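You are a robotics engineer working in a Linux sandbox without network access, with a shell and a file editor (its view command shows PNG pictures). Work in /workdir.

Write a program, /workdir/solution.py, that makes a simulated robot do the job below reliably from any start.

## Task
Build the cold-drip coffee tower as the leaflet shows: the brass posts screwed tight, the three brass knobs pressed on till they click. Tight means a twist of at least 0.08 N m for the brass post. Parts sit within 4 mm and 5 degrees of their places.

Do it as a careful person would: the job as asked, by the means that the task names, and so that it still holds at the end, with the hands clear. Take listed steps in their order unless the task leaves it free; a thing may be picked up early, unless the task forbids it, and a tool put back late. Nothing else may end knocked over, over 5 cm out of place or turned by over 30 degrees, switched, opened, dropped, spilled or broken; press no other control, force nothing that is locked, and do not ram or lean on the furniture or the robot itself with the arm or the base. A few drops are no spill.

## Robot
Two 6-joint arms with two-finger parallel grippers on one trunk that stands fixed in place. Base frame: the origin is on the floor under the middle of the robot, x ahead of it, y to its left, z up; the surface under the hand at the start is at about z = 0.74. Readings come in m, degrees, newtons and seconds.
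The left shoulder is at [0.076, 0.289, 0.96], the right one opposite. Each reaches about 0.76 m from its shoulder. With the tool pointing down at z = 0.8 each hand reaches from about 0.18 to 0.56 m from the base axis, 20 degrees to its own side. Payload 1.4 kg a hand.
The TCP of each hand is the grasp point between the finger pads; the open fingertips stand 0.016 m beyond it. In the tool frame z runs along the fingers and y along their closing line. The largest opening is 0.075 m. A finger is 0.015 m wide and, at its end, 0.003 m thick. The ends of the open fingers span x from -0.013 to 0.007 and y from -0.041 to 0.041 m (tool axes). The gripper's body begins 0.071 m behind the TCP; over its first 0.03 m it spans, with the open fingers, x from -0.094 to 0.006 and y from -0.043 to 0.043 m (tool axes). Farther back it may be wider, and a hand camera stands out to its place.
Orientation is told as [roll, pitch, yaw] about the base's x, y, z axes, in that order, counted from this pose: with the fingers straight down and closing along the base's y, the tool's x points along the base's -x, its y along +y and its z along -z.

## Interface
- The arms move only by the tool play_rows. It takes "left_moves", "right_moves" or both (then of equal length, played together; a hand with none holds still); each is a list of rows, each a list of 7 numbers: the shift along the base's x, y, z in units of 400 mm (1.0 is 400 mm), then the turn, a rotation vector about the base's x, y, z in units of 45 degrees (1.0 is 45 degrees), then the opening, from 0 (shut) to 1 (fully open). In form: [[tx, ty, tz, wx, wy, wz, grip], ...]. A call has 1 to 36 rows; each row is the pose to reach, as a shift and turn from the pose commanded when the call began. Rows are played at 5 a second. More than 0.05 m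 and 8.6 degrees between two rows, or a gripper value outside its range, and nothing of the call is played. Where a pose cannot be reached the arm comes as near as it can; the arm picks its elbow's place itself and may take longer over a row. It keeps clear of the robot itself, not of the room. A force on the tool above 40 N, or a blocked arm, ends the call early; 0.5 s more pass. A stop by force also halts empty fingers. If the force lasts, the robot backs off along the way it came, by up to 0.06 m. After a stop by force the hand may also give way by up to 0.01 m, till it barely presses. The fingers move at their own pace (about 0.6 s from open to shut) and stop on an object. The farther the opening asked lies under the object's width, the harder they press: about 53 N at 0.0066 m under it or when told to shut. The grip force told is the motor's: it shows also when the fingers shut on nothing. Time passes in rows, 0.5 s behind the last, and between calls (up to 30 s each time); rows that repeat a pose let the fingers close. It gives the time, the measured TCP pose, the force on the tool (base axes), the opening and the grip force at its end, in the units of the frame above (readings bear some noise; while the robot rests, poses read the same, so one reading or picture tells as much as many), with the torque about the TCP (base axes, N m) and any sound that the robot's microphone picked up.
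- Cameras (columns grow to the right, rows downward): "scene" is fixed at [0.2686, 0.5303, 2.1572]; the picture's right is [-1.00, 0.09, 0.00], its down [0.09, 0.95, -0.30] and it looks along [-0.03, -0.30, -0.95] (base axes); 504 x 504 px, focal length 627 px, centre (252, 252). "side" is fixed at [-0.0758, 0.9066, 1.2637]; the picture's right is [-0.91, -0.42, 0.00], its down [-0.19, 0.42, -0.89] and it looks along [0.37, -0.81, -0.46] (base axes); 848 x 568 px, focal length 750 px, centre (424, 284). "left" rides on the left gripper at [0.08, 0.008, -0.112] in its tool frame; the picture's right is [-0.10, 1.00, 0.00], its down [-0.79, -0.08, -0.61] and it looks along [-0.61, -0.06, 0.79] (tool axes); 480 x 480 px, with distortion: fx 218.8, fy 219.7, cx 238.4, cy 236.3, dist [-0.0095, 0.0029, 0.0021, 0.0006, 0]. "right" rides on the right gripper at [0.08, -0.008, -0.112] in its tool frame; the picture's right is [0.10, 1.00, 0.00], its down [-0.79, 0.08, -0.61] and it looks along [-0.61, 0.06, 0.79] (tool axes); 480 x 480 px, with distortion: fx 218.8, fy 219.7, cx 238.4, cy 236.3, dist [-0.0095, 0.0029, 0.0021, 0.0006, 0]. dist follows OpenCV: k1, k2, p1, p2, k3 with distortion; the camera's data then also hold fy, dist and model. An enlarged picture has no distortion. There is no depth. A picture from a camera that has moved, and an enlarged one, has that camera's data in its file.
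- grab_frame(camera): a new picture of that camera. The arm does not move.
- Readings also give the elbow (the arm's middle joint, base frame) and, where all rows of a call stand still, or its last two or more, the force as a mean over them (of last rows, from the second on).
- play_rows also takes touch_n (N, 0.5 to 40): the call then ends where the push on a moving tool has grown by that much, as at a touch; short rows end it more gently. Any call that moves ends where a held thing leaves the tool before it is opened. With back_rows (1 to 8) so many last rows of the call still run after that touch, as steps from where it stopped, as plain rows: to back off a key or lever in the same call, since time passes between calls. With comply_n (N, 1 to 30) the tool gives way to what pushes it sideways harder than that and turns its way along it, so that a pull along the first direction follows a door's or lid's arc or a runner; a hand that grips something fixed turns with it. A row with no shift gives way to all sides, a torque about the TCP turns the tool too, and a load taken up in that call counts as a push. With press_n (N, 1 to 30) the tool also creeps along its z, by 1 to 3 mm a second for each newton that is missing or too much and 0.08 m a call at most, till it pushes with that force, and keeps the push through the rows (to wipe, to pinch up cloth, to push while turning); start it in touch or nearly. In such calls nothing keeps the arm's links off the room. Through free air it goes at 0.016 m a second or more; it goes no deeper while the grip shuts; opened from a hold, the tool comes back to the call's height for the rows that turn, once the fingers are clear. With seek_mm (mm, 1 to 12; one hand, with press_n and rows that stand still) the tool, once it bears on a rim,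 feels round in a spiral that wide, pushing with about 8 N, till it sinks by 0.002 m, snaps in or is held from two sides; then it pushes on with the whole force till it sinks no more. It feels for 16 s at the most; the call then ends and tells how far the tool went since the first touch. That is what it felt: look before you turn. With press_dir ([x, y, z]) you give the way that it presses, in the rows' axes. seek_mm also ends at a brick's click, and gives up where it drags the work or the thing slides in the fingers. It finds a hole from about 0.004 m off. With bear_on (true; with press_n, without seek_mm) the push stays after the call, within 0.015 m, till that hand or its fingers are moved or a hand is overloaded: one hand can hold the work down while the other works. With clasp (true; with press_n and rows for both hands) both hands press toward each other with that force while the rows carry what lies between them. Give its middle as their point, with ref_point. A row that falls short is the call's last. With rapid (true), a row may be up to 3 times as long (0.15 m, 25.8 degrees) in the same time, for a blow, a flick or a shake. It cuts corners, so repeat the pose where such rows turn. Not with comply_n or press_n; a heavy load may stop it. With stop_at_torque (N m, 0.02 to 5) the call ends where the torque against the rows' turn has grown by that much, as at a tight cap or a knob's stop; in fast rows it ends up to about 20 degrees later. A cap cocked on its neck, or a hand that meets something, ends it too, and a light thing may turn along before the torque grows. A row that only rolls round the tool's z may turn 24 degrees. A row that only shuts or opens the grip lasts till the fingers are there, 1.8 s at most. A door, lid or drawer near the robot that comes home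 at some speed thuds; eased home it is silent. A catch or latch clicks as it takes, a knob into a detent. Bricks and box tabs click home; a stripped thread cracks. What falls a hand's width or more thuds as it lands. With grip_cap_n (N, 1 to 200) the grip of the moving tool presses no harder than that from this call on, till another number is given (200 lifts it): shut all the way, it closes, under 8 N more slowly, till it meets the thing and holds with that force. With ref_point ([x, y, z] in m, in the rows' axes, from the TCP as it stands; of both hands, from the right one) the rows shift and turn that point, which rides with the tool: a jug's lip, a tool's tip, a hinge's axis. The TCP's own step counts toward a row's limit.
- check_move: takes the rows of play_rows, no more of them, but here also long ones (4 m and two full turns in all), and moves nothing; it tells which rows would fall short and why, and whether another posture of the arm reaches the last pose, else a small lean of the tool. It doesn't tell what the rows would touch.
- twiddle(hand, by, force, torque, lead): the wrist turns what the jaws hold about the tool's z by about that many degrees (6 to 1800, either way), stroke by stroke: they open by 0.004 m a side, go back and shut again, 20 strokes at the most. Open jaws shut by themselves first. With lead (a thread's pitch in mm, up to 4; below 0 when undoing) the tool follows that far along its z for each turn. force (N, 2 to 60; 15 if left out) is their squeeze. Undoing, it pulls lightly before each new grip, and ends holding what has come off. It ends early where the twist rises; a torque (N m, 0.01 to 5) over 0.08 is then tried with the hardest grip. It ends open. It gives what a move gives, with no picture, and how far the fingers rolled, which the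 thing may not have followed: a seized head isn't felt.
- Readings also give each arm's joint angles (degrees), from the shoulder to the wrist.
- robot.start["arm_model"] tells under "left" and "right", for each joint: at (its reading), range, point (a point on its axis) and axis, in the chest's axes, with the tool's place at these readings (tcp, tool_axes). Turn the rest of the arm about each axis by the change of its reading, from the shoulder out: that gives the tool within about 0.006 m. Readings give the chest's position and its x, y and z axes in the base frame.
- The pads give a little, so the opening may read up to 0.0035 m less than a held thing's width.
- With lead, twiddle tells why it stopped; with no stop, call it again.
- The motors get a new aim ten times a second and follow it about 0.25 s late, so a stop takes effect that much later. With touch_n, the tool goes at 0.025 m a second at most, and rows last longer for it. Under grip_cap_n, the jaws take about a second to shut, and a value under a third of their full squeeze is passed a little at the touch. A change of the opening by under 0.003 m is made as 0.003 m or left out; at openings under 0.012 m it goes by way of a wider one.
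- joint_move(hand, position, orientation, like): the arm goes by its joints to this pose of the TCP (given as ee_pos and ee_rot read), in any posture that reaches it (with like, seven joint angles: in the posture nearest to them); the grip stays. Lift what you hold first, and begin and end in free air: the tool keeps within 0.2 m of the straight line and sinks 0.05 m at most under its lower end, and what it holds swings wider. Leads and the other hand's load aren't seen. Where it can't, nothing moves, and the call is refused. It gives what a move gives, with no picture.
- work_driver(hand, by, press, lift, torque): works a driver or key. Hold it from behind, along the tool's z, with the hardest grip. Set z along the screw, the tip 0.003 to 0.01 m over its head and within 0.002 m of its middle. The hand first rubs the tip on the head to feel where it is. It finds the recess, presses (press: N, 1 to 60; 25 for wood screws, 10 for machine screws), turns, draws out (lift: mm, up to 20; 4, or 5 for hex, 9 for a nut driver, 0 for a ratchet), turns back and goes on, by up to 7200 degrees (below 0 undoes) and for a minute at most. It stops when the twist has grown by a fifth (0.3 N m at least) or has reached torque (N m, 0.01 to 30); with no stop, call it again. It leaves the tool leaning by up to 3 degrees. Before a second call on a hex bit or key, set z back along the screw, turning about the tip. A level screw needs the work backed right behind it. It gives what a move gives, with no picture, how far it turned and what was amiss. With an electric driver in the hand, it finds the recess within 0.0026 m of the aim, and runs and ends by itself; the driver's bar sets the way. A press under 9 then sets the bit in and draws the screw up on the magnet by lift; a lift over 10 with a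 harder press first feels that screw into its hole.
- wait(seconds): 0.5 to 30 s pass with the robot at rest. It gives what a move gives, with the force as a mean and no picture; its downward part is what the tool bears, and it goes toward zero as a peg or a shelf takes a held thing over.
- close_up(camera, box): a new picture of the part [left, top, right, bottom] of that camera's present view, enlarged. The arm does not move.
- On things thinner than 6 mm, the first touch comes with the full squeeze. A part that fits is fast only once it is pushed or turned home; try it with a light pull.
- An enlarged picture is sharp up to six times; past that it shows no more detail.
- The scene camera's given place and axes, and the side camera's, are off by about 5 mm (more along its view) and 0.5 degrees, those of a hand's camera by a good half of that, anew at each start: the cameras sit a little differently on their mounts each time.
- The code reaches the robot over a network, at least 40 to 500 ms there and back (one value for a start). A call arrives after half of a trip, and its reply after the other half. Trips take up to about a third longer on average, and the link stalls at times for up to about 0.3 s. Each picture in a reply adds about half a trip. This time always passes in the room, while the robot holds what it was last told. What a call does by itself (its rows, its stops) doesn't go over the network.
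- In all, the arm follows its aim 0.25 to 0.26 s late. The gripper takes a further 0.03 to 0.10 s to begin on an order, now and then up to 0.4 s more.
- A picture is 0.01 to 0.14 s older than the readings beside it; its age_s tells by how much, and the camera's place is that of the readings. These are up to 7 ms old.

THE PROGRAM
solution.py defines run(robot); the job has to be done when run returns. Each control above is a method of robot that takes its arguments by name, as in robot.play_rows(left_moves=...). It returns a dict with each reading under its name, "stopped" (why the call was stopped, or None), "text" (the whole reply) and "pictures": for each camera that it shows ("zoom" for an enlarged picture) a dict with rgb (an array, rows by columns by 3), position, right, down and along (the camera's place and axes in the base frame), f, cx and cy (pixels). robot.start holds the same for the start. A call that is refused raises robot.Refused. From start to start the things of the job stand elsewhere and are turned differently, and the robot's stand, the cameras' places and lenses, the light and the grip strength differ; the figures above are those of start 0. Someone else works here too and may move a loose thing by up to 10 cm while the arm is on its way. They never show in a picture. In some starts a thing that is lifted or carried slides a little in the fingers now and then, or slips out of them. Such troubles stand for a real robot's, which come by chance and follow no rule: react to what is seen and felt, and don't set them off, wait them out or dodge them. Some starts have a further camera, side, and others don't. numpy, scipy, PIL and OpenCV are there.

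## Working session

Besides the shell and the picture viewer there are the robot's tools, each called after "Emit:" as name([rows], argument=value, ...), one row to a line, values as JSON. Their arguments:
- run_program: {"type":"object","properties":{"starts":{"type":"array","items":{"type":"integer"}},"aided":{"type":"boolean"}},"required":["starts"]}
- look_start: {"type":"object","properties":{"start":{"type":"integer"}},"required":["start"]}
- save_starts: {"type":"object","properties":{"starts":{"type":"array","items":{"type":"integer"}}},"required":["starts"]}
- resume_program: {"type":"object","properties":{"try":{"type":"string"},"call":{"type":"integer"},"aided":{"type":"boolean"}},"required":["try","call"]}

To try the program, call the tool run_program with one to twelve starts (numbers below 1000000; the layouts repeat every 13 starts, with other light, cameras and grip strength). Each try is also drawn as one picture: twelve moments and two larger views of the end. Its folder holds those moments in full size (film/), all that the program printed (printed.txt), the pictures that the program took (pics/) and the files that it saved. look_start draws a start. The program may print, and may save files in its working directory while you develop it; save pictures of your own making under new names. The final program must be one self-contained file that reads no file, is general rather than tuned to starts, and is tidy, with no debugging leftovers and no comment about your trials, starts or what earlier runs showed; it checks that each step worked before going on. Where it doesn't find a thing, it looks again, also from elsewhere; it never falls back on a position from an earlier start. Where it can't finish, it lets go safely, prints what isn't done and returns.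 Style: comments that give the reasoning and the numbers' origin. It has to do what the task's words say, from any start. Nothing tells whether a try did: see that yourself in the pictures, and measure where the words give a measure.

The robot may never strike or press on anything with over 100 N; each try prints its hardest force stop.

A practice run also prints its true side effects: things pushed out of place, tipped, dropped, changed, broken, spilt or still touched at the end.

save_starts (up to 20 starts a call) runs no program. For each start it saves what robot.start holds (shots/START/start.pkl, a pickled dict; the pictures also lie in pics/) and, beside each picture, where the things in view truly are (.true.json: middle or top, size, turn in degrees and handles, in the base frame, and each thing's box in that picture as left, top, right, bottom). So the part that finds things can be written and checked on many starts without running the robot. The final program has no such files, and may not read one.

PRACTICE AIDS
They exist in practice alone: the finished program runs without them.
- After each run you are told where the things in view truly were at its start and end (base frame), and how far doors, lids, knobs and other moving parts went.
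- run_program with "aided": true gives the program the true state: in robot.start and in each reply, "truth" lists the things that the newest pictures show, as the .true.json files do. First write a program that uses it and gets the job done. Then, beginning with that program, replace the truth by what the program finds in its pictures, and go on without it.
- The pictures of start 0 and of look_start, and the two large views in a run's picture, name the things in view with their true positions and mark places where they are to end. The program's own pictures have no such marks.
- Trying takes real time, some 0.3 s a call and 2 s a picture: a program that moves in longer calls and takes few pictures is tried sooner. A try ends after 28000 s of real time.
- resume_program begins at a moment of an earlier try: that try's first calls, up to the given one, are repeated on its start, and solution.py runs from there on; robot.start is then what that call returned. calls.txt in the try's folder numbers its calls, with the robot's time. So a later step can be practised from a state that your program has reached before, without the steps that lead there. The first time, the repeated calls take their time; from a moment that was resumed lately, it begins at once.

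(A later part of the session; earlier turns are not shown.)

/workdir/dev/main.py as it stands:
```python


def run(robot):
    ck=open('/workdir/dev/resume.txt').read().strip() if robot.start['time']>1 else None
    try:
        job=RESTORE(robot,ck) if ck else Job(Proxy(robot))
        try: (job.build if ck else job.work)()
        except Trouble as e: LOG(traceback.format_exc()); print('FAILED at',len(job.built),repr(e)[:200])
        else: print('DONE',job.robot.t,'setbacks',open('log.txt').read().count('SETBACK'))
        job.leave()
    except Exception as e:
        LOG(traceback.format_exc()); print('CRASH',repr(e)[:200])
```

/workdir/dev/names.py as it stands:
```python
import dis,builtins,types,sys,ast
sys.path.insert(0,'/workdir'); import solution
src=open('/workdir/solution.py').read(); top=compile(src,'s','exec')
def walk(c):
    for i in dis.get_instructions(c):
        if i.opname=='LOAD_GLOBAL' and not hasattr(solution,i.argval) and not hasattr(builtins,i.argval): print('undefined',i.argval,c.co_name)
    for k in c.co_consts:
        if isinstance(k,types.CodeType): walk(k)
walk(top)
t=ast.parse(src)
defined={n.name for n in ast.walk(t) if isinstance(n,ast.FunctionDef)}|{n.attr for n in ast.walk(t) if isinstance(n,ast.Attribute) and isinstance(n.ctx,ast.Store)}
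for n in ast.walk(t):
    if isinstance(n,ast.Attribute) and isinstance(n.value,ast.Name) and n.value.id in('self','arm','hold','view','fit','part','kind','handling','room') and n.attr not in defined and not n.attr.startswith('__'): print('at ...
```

Emit:
run_program(starts=[52,53,54,55,56,58,59,60,61,62,63,64])

```text
start 52: the program ran to its end; ended at 1465 s after 981 calls; force stops 0; side effects: none; picture: runs/024_start52/film.png
truly, at the start (base frame, m): tower base middle [0.308, -0.094, 0.754], turned 64.0 degrees; black post middle [0.188, 0.302, 0.799], turned -92.0 degrees; black post middle [0.186, 0.25, 0.799], turned -92.0 degrees; black post middle [0.185, 0.198, 0.799], turned -92.0 degrees; dark shelf middle [0.37, 0.17, 0.745], turned -176.0 degrees; pale shelf middle [0.286, 0.441, 0.745], turned 53.0 degrees; glass carafe middle [0.236, -0.331, 0.774], turned 2.0 degrees; grounds cup middle [0.45, -0.286, 0.764], turned -176.0 degrees; drip screen middle [0.197, 0.055, 0.75], turned 93.0 degrees; blue water tank middle [0.406, -0.392, 0.779], turned -61.0 degrees; tank lid middle [0.333, -0.257, 0.755], turned -114.0 degrees; brass post middle [0.244, 0.301, 0.81], turned -92.0 degrees; brass knob middle [0.33, 0.051, 0.75], turned 123.0 degrees; brass post middle [0.242, 0.249, 0.81], turned -92.0 degrees; brass knob middle [0.187, -0.199, 0.75], turned -114.0 degrees; brass post middle [0.241, 0.197, 0.81], turned -92.0 degrees
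truly, at the end (base frame, m): tower base middle [0.308, -0.094, 0.754], turned 64.0 degrees; black post middle [0.371, -0.066, 0.903], turned 102.0 degrees; black post middle [0.267, -0.074, 0.903], turned 93.0 degrees; black post middle [0.325, -0.16, 0.903], turned -136.0 degrees; dark shelf middle [0.322, -0.116, 0.853], turned -176.0 degrees; pale shelf middle [0.333, -0.092, 0.935], turned -55.0 degrees; glass carafe middle [0.322, -0.1, 0.792], turned -2.0 degrees; grounds cup middle [0.321, -0.101, 0.864], turned -133.0 degrees; drip screen middle [0.322, -0.101, 0.887], turned 28.0 degrees; blue water tank middle [0.322, -0.1, 0.961], turned -17.0 degrees; tank lid middle [0.322, -0.099, 1.008], turned -109.0 degrees; brass post middle [0.267, -0.074, 0.814], turned 163.0 degrees; brass knob middle [0.371, -0.066, 0.95], turned 127.0 degrees; brass post middle [0.325, -0.16, 0.814], turned -138.0 degrees; brass knob middle [0.267, -0.074, 0.95], turned 70.0 degrees; brass post middle [0.371, -0.067, 0.814], turned -150.0 degrees
DONE 1456.1 setbacks 1

start 53: the program ran to its end; ended at 1305 s after 878 calls; force stops 0; side effects: none; picture: runs/024_start53/film.png
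truly, at the start (base frame, m): tower base middle [0.403, 0.066, 0.754], turned 22.0 degrees; black post middle [0.394, 0.329, 0.799], turned -96.0 degrees; black post middle [0.389, 0.277, 0.799], turned -96.0 degrees; black post middle [0.384, 0.225, 0.799], turned -96.0 degrees; dark shelf middle [0.614, 0.216, 0.745], turned -69.0 degrees; pale shelf middle [0.636, 0.39, 0.745], turned -84.0 degrees; glass carafe middle [0.646, -0.049, 0.774], turned 85.0 degrees; grounds cup middle [0.553, -0.002, 0.764], turned -71.0 degrees; drip screen middle [0.486, -0.355, 0.75], turned 105.0 degrees; blue water tank middle [0.478, -0.152, 0.779], turned -49.0 degrees; tank lid middle [0.551, -0.264, 0.755], turned 121.0 degrees; brass post middle [0.45, 0.323, 0.81], turned -96.0 degrees; brass knob middle [0.658, -0.201, 0.75], turned 4.0 degrees; brass post middle [0.445, 0.272, 0.81], turned -96.0 degrees; brass knob middle [0.577, -0.073, 0.75], turned 61.0 degrees; brass post middle [0.44, 0.22, 0.81], turned -96.0 degrees
truly, at the end (base frame, m): tower base middle [0.402, 0.066, 0.754], turned 21.0 degrees; black post middle [0.37, 0.005, 0.903], turned -144.0 degrees; black post middle [0.386, 0.108, 0.903], turned -134.0 degrees; black post middle [0.467, 0.043, 0.903], turned -135.0 degrees; dark shelf middle [0.422, 0.05, 0.853], turned -99.0 degrees; pale shelf middle [0.422, 0.05, 0.935], turned -99.0 degrees; glass carafe middle [0.407, 0.053, 0.792], turned 86.0 degrees; grounds cup middle [0.407, 0.053, 0.864], turned -80.0 degrees; blue water tank middle [0.408, 0.053, 0.961], turned -28.0 degrees; tank lid middle [0.408, 0.053, 1.008], turned 162.0 degrees; brass post middle [0.467, 0.043, 0.814], turned -135.0 degrees; brass knob middle [0.37,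 0.005, 0.95], turned 35.0 degrees; brass post middle [0.37, 0.005, 0.814], turned -135.0 degrees; brass knob middle [0.467, 0.043, 0.95], turned 109.0 degrees; brass post middle [0.386, 0.108, 0.814], turned -115.0 degrees; brass knob middle [0.386, 0.108, 0.95], turned -88.0 degrees
DONE 1294.2 setbacks 0

start 54: the program ran to its end; ended at 1622 s after 1071 calls; force stops 0; side effects: none; picture: runs/024_start54/film.png
truly, at the start (base frame, m): tower base middle [0.434, -0.037, 0.754], turned 67.0 degrees; black post middle [0.346, 0.254, 0.799], turned -115.0 degrees; black post middle [0.324, 0.207, 0.799], turned -115.0 degrees; black post middle [0.302, 0.16, 0.799], turned -115.0 degrees; dark shelf middle [0.549, 0.176, 0.745], turned 171.0 degrees; pale shelf middle [0.534, 0.347, 0.745], turned 148.0 degrees; glass carafe middle [0.34, -0.352, 0.774], turned 107.0 degrees; grounds cup middle [0.477, -0.201, 0.764], turned -159.0 degrees; drip screen middle [0.344, -0.197, 0.75], turned 87.0 degrees; blue water tank middle [0.574, -0.249, 0.779], turned -180.0 degrees; tank lid middle [0.512, -0.378, 0.755], turned 84.0 degrees; brass post middle [0.397, 0.23, 0.81], turned -115.0 degrees; brass knob middle [0.582, -0.065, 0.75], turned -3.0 degrees; brass post middle [0.375, 0.183, 0.81], turned -115.0 degrees; brass knob middle [0.294, -0.086, 0.75], turned 71.0 degrees; brass post middle [0.352, 0.136, 0.81], turned -115.0 degrees
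truly, at the end (base frame, m): tower base middle [0.433, -0.034, 0.754], turned 67.0 degrees; black post middle [0.346, 0.254, 0.799], turned -115.0 degrees; black post middle [0.324, 0.207, 0.799], turned -115.0 degrees; black post middle [0.301, 0.16, 0.799], turned -115.0 degrees; dark shelf middle [0.549, 0.176, 0.745], turned 171.0 degrees; pale shelf middle [0.534, 0.347, 0.745], turned 148.0 degrees; glass carafe middle [0.4, -0.186, 0.774], turned -152.0 degrees; grounds cup middle [0.477, -0.201, 0.764], turned -159.0 degrees; drip screen middle [0.344, -0.197, 0.75], turned 87.0 degrees; blue water tank middle [0.574, -0.249, 0.779], turned -180.0 degrees; tank lid middle [0.512, -0.378, 0.755], turned 84.0 degrees; brass post middle [0.391, -0.016, 0.814], turned -149.0 degrees; brass knob middle [0.582, -0.065, 0.75], turned -3.0 degrees; brass post middle [0.453, -0.1, 0.814], turned -150.0 degrees; brass knob middle [0.294, -0.086, 0.75], turned 71.0 degrees; brass post middle [0.494, -0.004, 0.814], turned -139.0 degrees
FAILED at 4 Lost('the carafe is not where it was')

start 55: the program ran to its end; ended at 1359 s after 964 calls; force stops 0; side effects: none; picture: runs/024_start55/film.png
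truly, at the start (base frame, m): tower base middle [0.494, 0.058, 0.754], turned -94.0 degrees; black post middle [0.421, 0.315, 0.799], turned -100.0 degrees; black post middle [0.413, 0.263, 0.799], turned -100.0 degrees; black post middle [0.404, 0.212, 0.799], turned -100.0 degrees; dark shelf middle [0.637, 0.236, 0.745], turned -80.0 degrees; pale shelf middle [0.62, 0.447, 0.745], turned -157.0 degrees; glass carafe middle [0.627, 0.011, 0.774], turned -62.0 degrees; grounds cup middle [0.486, -0.317, 0.764], turned 130.0 degrees; drip screen middle [0.624, -0.161, 0.75], turned 112.0 degrees; blue water tank middle [0.47, -0.182, 0.779], turned 97.0 degrees; tank lid middle [0.37, -0.273, 0.755], turned -81.0 degrees; brass post middle [0.477, 0.305, 0.81], turned -100.0 degrees; brass knob middle [0.498, -0.082, 0.75], turned -56.0 degrees; brass post middle [0.468, 0.254, 0.81], turned -100.0 degrees; brass knob middle [0.355, -0.024, 0.75], turned -52.0 degrees; brass post middle [0.459, 0.203, 0.81], turned -100.0 degrees
truly, at the end (base frame, m): tower base middle [0.492, 0.059, 0.754], turned -94.0 degrees; black post middle [0.45, 0.113, 0.903], turned -134.0 degrees; black post middle [0.537, 0.055, 0.903], turned -113.0 degrees; black post middle [0.444, 0.01, 0.903], turned -114.0 degrees; dark shelf middle [0.492, 0.058, 0.853], turned -94.0 degrees; pale shelf middle [0.469, 0.048, 0.935], turned 146.0 degrees; glass carafe middle [0.476, 0.06, 0.793], turned -97.0 degrees; grounds cup middle [0.477, 0.06, 0.864], turned -174.0 degrees; drip screen middle [0.478, 0.061, 0.887], turned 108.0 degrees; blue water tank middle [0.478, 0.061, 0.961], turned 114.0 degrees; tank lid middle [0.478, 0.061, 1.008], turned -53.0 degrees; brass post middle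 [0.444, 0.01, 0.814], turned -135.0 degrees; brass knob middle [0.444, 0.01, 0.95], turned -22.0 degrees; brass post middle [0.451, 0.114, 0.814], turned -115.0 degrees; brass knob middle [0.537, 0.055, 0.95], turned -27.0 degrees; brass post middle [0.537, 0.056, 0.814], turned -119.0 degrees
DONE 1349.8 setbacks 0

start 56: the program ran to its end; ended at 1532 s after 997 calls; force stops 0; side effects: none; picture: runs/024_start56/film.png
truly, at the start (base frame, m): tower base middle [0.41, -0.037, 0.754], turned 9.0 degrees; black post middle [0.385, 0.211, 0.799], turned -113.0 degrees; black post middle [0.365, 0.163, 0.799], turned -113.0 degrees; black post middle [0.345, 0.115, 0.799], turned -113.0 degrees; dark shelf middle [0.605, 0.134, 0.745], turned -74.0 degrees; pale shelf middle [0.598, 0.325, 0.745], turned 95.0 degrees; glass carafe middle [0.579, -0.439, 0.774], turned 22.0 degrees; grounds cup middle [0.484, -0.19, 0.764], turned -79.0 degrees; drip screen middle [0.612, -0.166, 0.75], turned 146.0 degrees; blue water tank middle [0.544, -0.289, 0.779], turned -135.0 degrees; tank lid middle [0.425, -0.291, 0.755], turned -19.0 degrees; brass post middle [0.437, 0.189, 0.81], turned -113.0 degrees; brass knob middle [0.586, -0.027, 0.75], turned 61.0 degrees; brass post middle [0.417, 0.141, 0.81], turned -113.0 degrees; brass knob middle [0.452, -0.436, 0.75], turned 18.0 degrees; brass post middle [0.397, 0.093, 0.81], turned -113.0 degrees
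truly, at the end (base frame, m): tower base middle [0.412, -0.04, 0.754], turned 7.0 degrees; black post middle [0.365, -0.091, 0.903], turned -154.0 degrees; black post middle [0.405, 0.004, 0.903], turned -104.0 degrees; black post middle [0.468, -0.079, 0.903], turned -176.0 degrees; dark shelf middle [0.427, -0.061, 0.853], turned -113.0 degrees; pale shelf middle [0.411, -0.04, 0.935], turned 7.0 degrees; glass carafe middle [0.413, -0.055, 0.793], turned 81.0 degrees; grounds cup middle [0.412, -0.055, 0.864], turned -51.0 degrees; drip screen middle [0.412, -0.055, 0.887], turned 164.0 degrees; blue water tank middle [0.414, -0.054, 0.961], turned -107.0 degrees; tank lid middle [0.413, -0.055, 1.008], turned 7.0 degrees; brass post middle [0.366, -0.091, 0.814], turned -145.0 degrees; brass knob middle [0.365, -0.091, 0.95], turned 30.0 degrees; brass post middle [0.406, 0.005, 0.814], turned -135.0 degrees; brass knob middle [0.405, 0.004, 0.95], turned 77.0 degrees; brass post middle [0.469, -0.078, 0.814], turned -155.0 degrees
DONE 1521.5 setbacks 1

start 58: the program ran to its end; ended at 1751 s after 948 calls; force stops 0; side effects: none; picture: runs/024_start58/film.png
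truly, at the start (base frame, m): tower base middle [0.375, -0.078, 0.754], turned 131.0 degrees; black post middle [0.267, 0.24, 0.799], turned -89.0 degrees; black post middle [0.268, 0.188, 0.799], turned -89.0 degrees; black post middle [0.27, 0.136, 0.799], turned -89.0 degrees; dark shelf middle [0.429, 0.194, 0.745], turned -84.0 degrees; pale shelf middle [0.479, 0.362, 0.745], turned 4.0 degrees; glass carafe middle [0.553, -0.186, 0.774], turned -82.0 degrees; grounds cup middle [0.519, -0.29, 0.764], turned 40.0 degrees; drip screen middle [0.526, -0.008, 0.75], turned -154.0 degrees; blue water tank middle [0.457, -0.414, 0.779], turned -23.0 degrees; tank lid middle [0.325, -0.329, 0.755], turned -68.0 degrees; brass post middle [0.323, 0.241, 0.81], turned -89.0 degrees; brass knob middle [0.403, 0.071, 0.75], turned -85.0 degrees; brass post middle [0.324, 0.189, 0.81], turned -89.0 degrees; brass knob middle [0.435, -0.305, 0.75], turned -13.0 degrees; brass post middle [0.326, 0.137, 0.81], turned -89.0 degrees
truly, at the end (base frame, m): tower base middle [0.374, -0.078, 0.754], turned 130.0 degrees; black post middle [0.34, -0.106, 0.903], turned -129.0 degrees; black post middle [0.376, -0.009, 0.903], turned -89.0 degrees; black post middle [0.442, -0.089, 0.903], turned -149.0 degrees; dark shelf middle [0.399, -0.074, 0.853], turned -110.0 degrees; pale shelf middle [0.4, -0.074, 0.935], turned -111.0 degrees; glass carafe middle [0.385, -0.069, 0.792], turned -83.0 degrees; grounds cup middle [0.386, -0.069, 0.864], turned 70.0 degrees; drip screen middle [0.387, -0.07, 0.887], turned -174.0 degrees; blue water tank middle [0.387, -0.067, 0.961], turned 30.0 degrees; tank lid middle [0.386, -0.068, 1.008], turned 13.0 degrees; brass post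 middle [0.376, -0.009, 0.814], turned -121.0 degrees; brass knob middle [0.34, -0.106, 0.95], turned -107.0 degrees; brass post middle [0.339, -0.106, 0.814], turned -148.0 degrees; brass knob middle [0.442, -0.089, 0.95], turned 18.0 degrees; brass post middle [0.442, -0.089, 0.814], turned -140.0 degrees
DONE 1740.5 setbacks 1

start 59: the program ran to its end; ended at 1474 s after 857 calls; force stops 0; side effects: none; picture: runs/024_start59/film.png
truly, at the start (base frame, m): tower base middle [0.378, -0.16, 0.754], turned 173.0 degrees; black post middle [0.295, 0.149, 0.799], turned -84.0 degrees; black post middle [0.3, 0.097, 0.799], turned -84.0 degrees; black post middle [0.305, 0.046, 0.799], turned -84.0 degrees; dark shelf middle [0.491, 0.043, 0.745], turned 89.0 degrees; pale shelf middle [0.507, 0.231, 0.745], turned 23.0 degrees; glass carafe middle [0.512, -0.108, 0.774], turned 89.0 degrees; grounds cup middle [0.274, -0.444, 0.764], turned 54.0 degrees; drip screen middle [0.474, -0.387, 0.75], turned -168.0 degrees; blue water tank middle [0.561, -0.212, 0.779], turned -157.0 degrees; tank lid middle [0.546, -0.477, 0.755], turned -11.0 degrees; brass post middle [0.35, 0.155, 0.81], turned -84.0 degrees; brass knob middle [0.351, -0.359, 0.75], turned 71.0 degrees; brass post middle [0.355, 0.103, 0.81], turned -84.0 degrees; brass knob middle [0.329, -0.007, 0.75], turned 136.0 degrees; brass post middle [0.36, 0.051, 0.81], turned -84.0 degrees
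truly, at the end (base frame, m): tower base middle [0.378, -0.159, 0.754], turned 173.0 degrees; black post middle [0.332, -0.108, 0.903], turned -111.0 degrees; black post middle [0.373, -0.204, 0.903], turned -144.0 degrees; black post middle [0.435, -0.12, 0.903], turned -121.0 degrees; dark shelf middle [0.367, -0.135, 0.853], turned 53.0 degrees; pale shelf middle [0.394, -0.138, 0.935], turned -67.0 degrees; glass carafe middle [0.379, -0.145, 0.792], turned 155.0 degrees; grounds cup middle [0.379, -0.144, 0.864], turned 137.0 degrees; drip screen middle [0.38, -0.144, 0.887], turned -125.0 degrees; blue water tank middle [0.38, -0.143, 0.961], turned -143.0 degrees; tank lid middle [0.381, -0.143, 1.008], turned 35.0 degrees; brass post middle [0.332, -0.109, 0.814], turned -122.0 degrees; brass knob middle [0.435, -0.12, 0.95], turned 113.0 degrees; brass post middle [0.373, -0.204, 0.814], turned -152.0 degrees; brass knob middle [0.332, -0.108, 0.95], turned 118.0 degrees; brass post middle [0.435, -0.121, 0.814], turned -132.0 degrees
DONE 1464.4 setbacks 0

start 60: the program ran to its end; ended at 1560 s after 981 calls; force stops 0; side effects: none; picture: runs/024_start60/film.png
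truly, at the start (base frame, m): tower base middle [0.481, -0.019, 0.754], turned 4.0 degrees; black post middle [0.413, 0.307, 0.799], turned -81.0 degrees; black post middle [0.421, 0.255, 0.799], turned -81.0 degrees; black post middle [0.43, 0.204, 0.799], turned -81.0 degrees; dark shelf middle [0.609, 0.153, 0.745], turned -69.0 degrees; pale shelf middle [0.617, 0.375, 0.745], turned -116.0 degrees; glass carafe middle [0.652, -0.103, 0.774], turned -76.0 degrees; grounds cup middle [0.419, -0.228, 0.764], turned 70.0 degrees; drip screen middle [0.557, -0.163, 0.75], turned 172.0 degrees; blue water tank middle [0.641, -0.33, 0.779], turned -12.0 degrees; tank lid middle [0.575, -0.238, 0.755], turned -174.0 degrees; brass post middle [0.469, 0.315, 0.81], turned -81.0 degrees; brass knob middle [0.417, 0.133, 0.75], turned 173.0 degrees; brass post middle [0.477, 0.264, 0.81], turned -81.0 degrees; brass knob middle [0.452, -0.141, 0.75], turned -157.0 degrees; brass post middle [0.485, 0.213, 0.81], turned -81.0 degrees
truly, at the end (base frame, m): tower base middle [0.483, -0.016, 0.754], turned -1.0 degrees; black post middle [0.485, 0.029, 0.903], turned -133.0 degrees; black post middle [0.43, -0.059, 0.903], turned -112.0 degrees; black post middle [0.534, -0.062, 0.903], turned -123.0 degrees; dark shelf middle [0.483, -0.016, 0.853], turned -2.0 degrees; pale shelf middle [0.47, -0.038, 0.935], turned 119.0 degrees; glass carafe middle [0.482, -0.031, 0.792], turned -69.0 degrees; grounds cup middle [0.483, -0.031, 0.864], turned 88.0 degrees; drip screen middle [0.484, -0.03, 0.887], turned -170.0 degrees; blue water tank middle [0.483, -0.03, 0.961], turned 27.0 degrees; tank lid middle [0.483, -0.031, 1.008], turned -145.0 degrees; brass post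 middle [0.534, -0.062, 0.814], turned -122.0 degrees; brass knob middle [0.534, -0.062, 0.95], turned 150.0 degrees; brass post middle [0.484, 0.029, 0.814], turned -113.0 degrees; brass knob middle [0.43, -0.059, 0.95], turned 161.0 degrees; brass post middle [0.43, -0.059, 0.814], turned -113.0 degrees
DONE 1549.6 setbacks 0

start 61: the program ran to its end; ended at 1866 s after 1161 calls; force stops 0; side effects: none; picture: runs/024_start61/film.png
truly, at the start (base frame, m): tower base middle [0.537, -0.046, 0.754], turned -98.0 degrees; black post middle [0.401, 0.305, 0.799], turned -93.0 degrees; black post middle [0.398, 0.253, 0.799], turned -93.0 degrees; black post middle [0.396, 0.202, 0.799], turned -93.0 degrees; dark shelf middle [0.572, 0.171, 0.745], turned -91.0 degrees; pale shelf middle [0.566, 0.345, 0.745], turned -89.0 degrees; glass carafe middle [0.602, -0.221, 0.774], turned -48.0 degrees; grounds cup middle [0.417, -0.239, 0.764], turned -151.0 degrees; drip screen middle [0.401, -0.047, 0.75], turned -3.0 degrees; blue water tank middle [0.574, -0.31, 0.779], turned 8.0 degrees; tank lid middle [0.482, -0.399, 0.755], turned 36.0 degrees; brass post middle [0.456, 0.303, 0.81], turned -93.0 degrees; brass knob middle [0.648, -0.014, 0.75], turned 124.0 degrees; brass post middle [0.454, 0.251, 0.81], turned -93.0 degrees; brass knob middle [0.374, 0.011, 0.75], turned 115.0 degrees; brass post middle [0.452, 0.199, 0.81], turned -93.0 degrees
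truly, at the end (base frame, m): tower base middle [0.535, -0.043, 0.754], turned -106.0 degrees; black post middle [0.507, 0.019, 0.903], turned -130.0 degrees; black post middle [0.477, -0.081, 0.903], turned -128.0 degrees; black post middle [0.578, -0.056, 0.903], turned -130.0 degrees; dark shelf middle [0.535, -0.043, 0.853], turned -107.0 degrees; pale shelf middle [0.536, -0.044, 0.935], turned -106.0 degrees; glass carafe middle [0.52, -0.039, 0.792], turned 25.0 degrees; grounds cup middle [0.521, -0.039, 0.864], turned -126.0 degrees; drip screen middle [0.522, -0.039, 0.887], turned 11.0 degrees; blue water tank middle [0.522, -0.04, 0.961], turned 43.0 degrees; tank lid middle [0.522, -0.04, 1.008], turned 71.0 degrees; brass post middle [0.507, 0.019, 0.814], turned -129.0 degrees; brass knob middle [0.477, -0.081, 0.95], turned 138.0 degrees; brass post middle [0.478, -0.08, 0.814], turned -137.0 degrees; brass knob middle [0.578, -0.056, 0.95], turned 100.0 degrees; brass post middle [0.579, -0.056, 0.814], turned -128.0 degrees
DONE 1854.0 setbacks 3

start 62: the program ran to its end; ended at 1619 s after 1236 calls; force stops 0; side effects: none; picture: runs/024_start62/film.png
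truly, at the start (base frame, m): tower base middle [0.489, 0.122, 0.754], turned -5.0 degrees; black post middle [0.446, 0.414, 0.799], turned -95.0 degrees; black post middle [0.441, 0.362, 0.799], turned -95.0 degrees; black post middle [0.436, 0.311, 0.799], turned -95.0 degrees; dark shelf middle [0.673, 0.218, 0.745], turned -153.0 degrees; pale shelf middle [0.659, 0.444, 0.745], turned 66.0 degrees; glass carafe middle [0.657, -0.07, 0.774], turned -90.0 degrees; grounds cup middle [0.613, 0.07, 0.764], turned 175.0 degrees; drip screen middle [0.463, -0.091, 0.75], turned 166.0 degrees; blue water tank middle [0.464, -0.283, 0.779], turned -40.0 degrees; tank lid middle [0.562, -0.137, 0.755], turned 156.0 degrees; brass post middle [0.502, 0.409, 0.81], turned -95.0 degrees; brass knob middle [0.554, -0.244, 0.75], turned 20.0 degrees; brass post middle [0.497, 0.357, 0.81], turned -95.0 degrees; brass knob middle [0.468, -0.2, 0.75], turned -42.0 degrees; brass post middle [0.492, 0.305, 0.81], turned -95.0 degrees
truly, at the end (base frame, m): tower base middle [0.486, 0.126, 0.754], turned -5.0 degrees; black post middle [0.43, 0.086, 0.903], turned -111.0 degrees; black post middle [0.49, 0.171, 0.903], turned -119.0 degrees; black post middle [0.533, 0.077, 0.903], turned -125.0 degrees; dark shelf middle [0.496, 0.102, 0.853], turned -125.0 degrees; pale shelf middle [0.486, 0.126, 0.935], turned -5.0 degrees; glass carafe middle [0.483, 0.111, 0.792], turned -44.0 degrees; grounds cup middle [0.483, 0.112, 0.864], turned -159.0 degrees; drip screen middle [0.484, 0.111, 0.887], turned -169.0 degrees; blue water tank middle [0.464, -0.283, 0.779], turned -40.0 degrees; tank lid middle [0.562, -0.137, 0.755], turned 156.0 degrees; brass post middle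 [0.533, 0.077, 0.814], turned -100.0 degrees; brass knob middle [0.49, 0.171, 0.95], turned 110.0 degrees; brass post middle [0.43, 0.086, 0.814], turned -130.0 degrees; brass knob middle [0.533, 0.077, 0.95], turned -16.0 degrees; brass post middle [0.49, 0.171, 0.814], turned -110.0 degrees
FAILED at 14 Trouble('no grasp of the knob suits both its places')

start 63: the program ran to its end; ended at 1306 s after 940 calls; force stops 0; side effects: none; picture: runs/024_start63/film.png
truly, at the start (base frame, m): tower base middle [0.446, 0.15, 0.754], turned -95.0 degrees; black post middle [0.34, 0.398, 0.799], turned -91.0 degrees; black post middle [0.339, 0.346, 0.799], turned -91.0 degrees; black post middle [0.339, 0.294, 0.799], turned -91.0 degrees; dark shelf middle [0.564, 0.339, 0.745], turned -63.0 degrees; pale shelf middle [0.532, 0.567, 0.745], turned 27.0 degrees; glass carafe middle [0.401, 0.024, 0.774], turned -180.0 degrees; grounds cup middle [0.595, 0.01, 0.764], turned -18.0 degrees; drip screen middle [0.592, -0.086, 0.75], turned 34.0 degrees; blue water tank middle [0.544, -0.212, 0.779], turned -109.0 degrees; tank lid middle [0.431, -0.228, 0.755], turned 178.0 degrees; brass post middle [0.396, 0.397, 0.81], turned -91.0 degrees; brass knob middle [0.324, -0.033, 0.75], turned 71.0 degrees; brass post middle [0.395, 0.345, 0.81], turned -91.0 degrees; brass knob middle [0.335, 0.07, 0.75], turned -30.0 degrees; brass post middle [0.395, 0.293, 0.81], turned -91.0 degrees
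truly, at the end (base frame, m): tower base middle [0.446, 0.15, 0.754], turned -95.0 degrees; black post middle [0.397, 0.102, 0.903], turned -136.0 degrees; black post middle [0.405, 0.205, 0.903], turned -136.0 degrees; black post middle [0.491, 0.146, 0.903], turned -135.0 degrees; dark shelf middle [0.446, 0.149, 0.853], turned -95.0 degrees; pale shelf middle [0.445, 0.149, 0.935], turned -95.0 degrees; glass carafe middle [0.43, 0.152, 0.793], turned 136.0 degrees; grounds cup middle [0.432, 0.151, 0.864], turned 7.0 degrees; drip screen middle [0.433, 0.152, 0.887], turned 69.0 degrees; blue water tank middle [0.431, 0.151, 0.961], turned -65.0 degrees; tank lid middle [0.431, 0.151, 1.008], turned -157.0 degrees; brass post middle [0.397, 0.102, 0.814], turned -137.0 degrees; brass knob middle [0.491, 0.146, 0.95], turned 106.0 degrees; brass post middle [0.405, 0.206, 0.814], turned -116.0 degrees; brass knob middle [0.397, 0.102, 0.95], turned -65.0 degrees; brass post middle [0.491, 0.146, 0.814], turned -105.0 degrees
DONE 1297.2 setbacks 1

start 64: the program ran to its end; ended at 1465 s after 958 calls; force stops 0; side effects: none; picture: runs/024_start64/film.png
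truly, at the start (base frame, m): tower base middle [0.44, -0.093, 0.754], turned -166.0 degrees; black post middle [0.316, 0.195, 0.799], turned -94.0 degrees; black post middle [0.312, 0.143, 0.799], turned -94.0 degrees; black post middle [0.309, 0.091, 0.799], turned -94.0 degrees; dark shelf middle [0.481, 0.1, 0.745], turned 99.0 degrees; pale shelf middle [0.51, 0.264, 0.745], turned -171.0 degrees; glass carafe middle [0.421, -0.239, 0.774], turned 151.0 degrees; grounds cup middle [0.542, -0.253, 0.764], turned -80.0 degrees; drip screen middle [0.565, -0.471, 0.75], turned -125.0 degrees; blue water tank middle [0.334, -0.465, 0.779], turned 105.0 degrees; tank lid middle [0.37, -0.34, 0.755], turned 52.0 degrees; brass post middle [0.372, 0.191, 0.81], turned -94.0 degrees; brass knob middle [0.588, -0.11, 0.75], turned -157.0 degrees; brass post middle [0.368, 0.139, 0.81], turned -94.0 degrees; brass knob middle [0.521, -0.326, 0.75], turned 110.0 degrees; brass post middle [0.365, 0.087, 0.81], turned -94.0 degrees
truly, at the end (base frame, m): tower base middle [0.438, -0.093, 0.754], turned -165.0 degrees; black post middle [0.376, -0.063, 0.903], turned -110.0 degrees; black post middle [0.449, -0.137, 0.903], turned -130.0 degrees; black post middle [0.477, -0.036, 0.903], turned -130.0 degrees; dark shelf middle [0.419, -0.074, 0.853], turned 74.0 degrees; pale shelf middle [0.437, -0.093, 0.935], turned -165.0 degrees; glass carafe middle [0.433, -0.079, 0.792], turned 125.0 degrees; grounds cup middle [0.433, -0.079, 0.864], turned -66.0 degrees; drip screen middle [0.433, -0.078, 0.887], turned -90.0 degrees; blue water tank middle [0.433, -0.079, 0.961], turned 179.0 degrees; tank lid middle [0.434, -0.079, 1.008], turned 97.0 degrees; brass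 post middle [0.376, -0.062, 0.814], turned -151.0 degrees; brass knob middle [0.376, -0.063, 0.95], turned -164.0 degrees; brass post middle [0.449, -0.136, 0.814], turned -140.0 degrees; brass knob middle [0.477, -0.036, 0.95], turned 142.0 degrees; brass post middle [0.477, -0.036, 0.814], turned -140.0 degrees
DONE 1455.3 setbacks 0
```

```bash
cd /workdir; for d in runs/024_start*; do echo "== ${d#*start}"; grep "!!" $d/log.txt | grep -v HEARD | cut -c1-170; done
```

```text
== 52
[851 1326] !! SETBACK Lost('the tank is not where it was')
== 53
== 54
[500 910] !! STOPPED stopped in row 7 (right hand): the held thing left the tool; the commanded pose is now the
[501 911] !! SETBACK Lost('the right hand has lost what it held')
[580 1010] !! SETBACK Lost('the carafe is not where it was')
[664 1122] !! SETBACK Lost('the carafe is not where it was')
[746 1229] !! SETBACK Lost('the carafe is not where it was')
[832 1337] !! SETBACK Lost('the carafe is not where it was')
[913 1419] !! SETBACK Lost('no carafe is to be seen')
[992 1503] !! SETBACK Lost('no carafe is to be seen')
[1069 1613] !! SETBACK Lost('the carafe is not where it was')
== 55
== 56
[487 871] !! SETBACK Lost('the dark shelf is not where it was')
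== 58
[818 1560] !! SETBACK Lost('the tank is not where it was')
== 59
== 60
== 61
[981 1598] !! STOPPED stopped in row 2 (left hand): the arm was blocked; the commanded pose is now the measured 
[1017 1652] !! SETBACK Trouble('the knob does not get fast')
[1045 1690] !! SETBACK Trouble('the knob does not get fast')
[1072 1726] !! SETBACK Trouble('the knob does not get fast')
== 62
[616 935] !! SETBACK Lost('the cup is not where it was')
[1079 1433] !! STOPPED stopped in row 2 (left hand): the arm was blocked; the commanded pose is now the measured 
[1119 1487] !! STOPPED stopped in row 1 (right hand): the held thing left the tool; the commanded pose is now the
[1120 1488] !! SETBACK Lost('the right hand has lost what it held')
[1226 1594] !! STOPPED stopped in row 2 (right hand): the arm was blocked; the commanded pose is now the measured
[1233 1599] !! SETBACK Trouble('no grasp of the knob suits both its places')
[1234 1603] !! SETBACK Trouble('no grasp of the knob suits both its places')
[1234 1603] !! SETBACK Trouble('no grasp of the knob suits both its places')
[1234 1603] !! SETBACK Trouble('no grasp of the knob suits both its places')
[1234 1603] !! SETBACK Trouble('no grasp of the knob suits both its places')
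[1234 1603] !! SETBACK Trouble('no grasp of the knob suits both its places')
[1234 1603] !! SETBACK Trouble('no grasp of the knob suits both its places')
[1234 1603] !! SETBACK Trouble('no grasp of the knob suits both its places')
== 63
[759 1098] !! SETBACK Lost('the knob is not where it was')
== 64
```

```bash
cd /workdir; wc -l src/*.py dev/hook.py dev/main.py; cat mk.sh
```

```text
  114 src/a_geom.py
  208 src/b_shapes.py
  189 src/c_vision.py
  131 src/c_vsurvey.py
  275 src/d_arm.py
  144 src/e_room.py
  757 src/f_job.py
   78 dev/hook.py
   12 dev/main.py
 1908 total
#!/bin/bash
cd /workdir; cat src/[a-f]_*.py dev/hook.py ${1:-dev/main.py} > solution.py; python3 -c "import solution"
python3 dev/names.py
```

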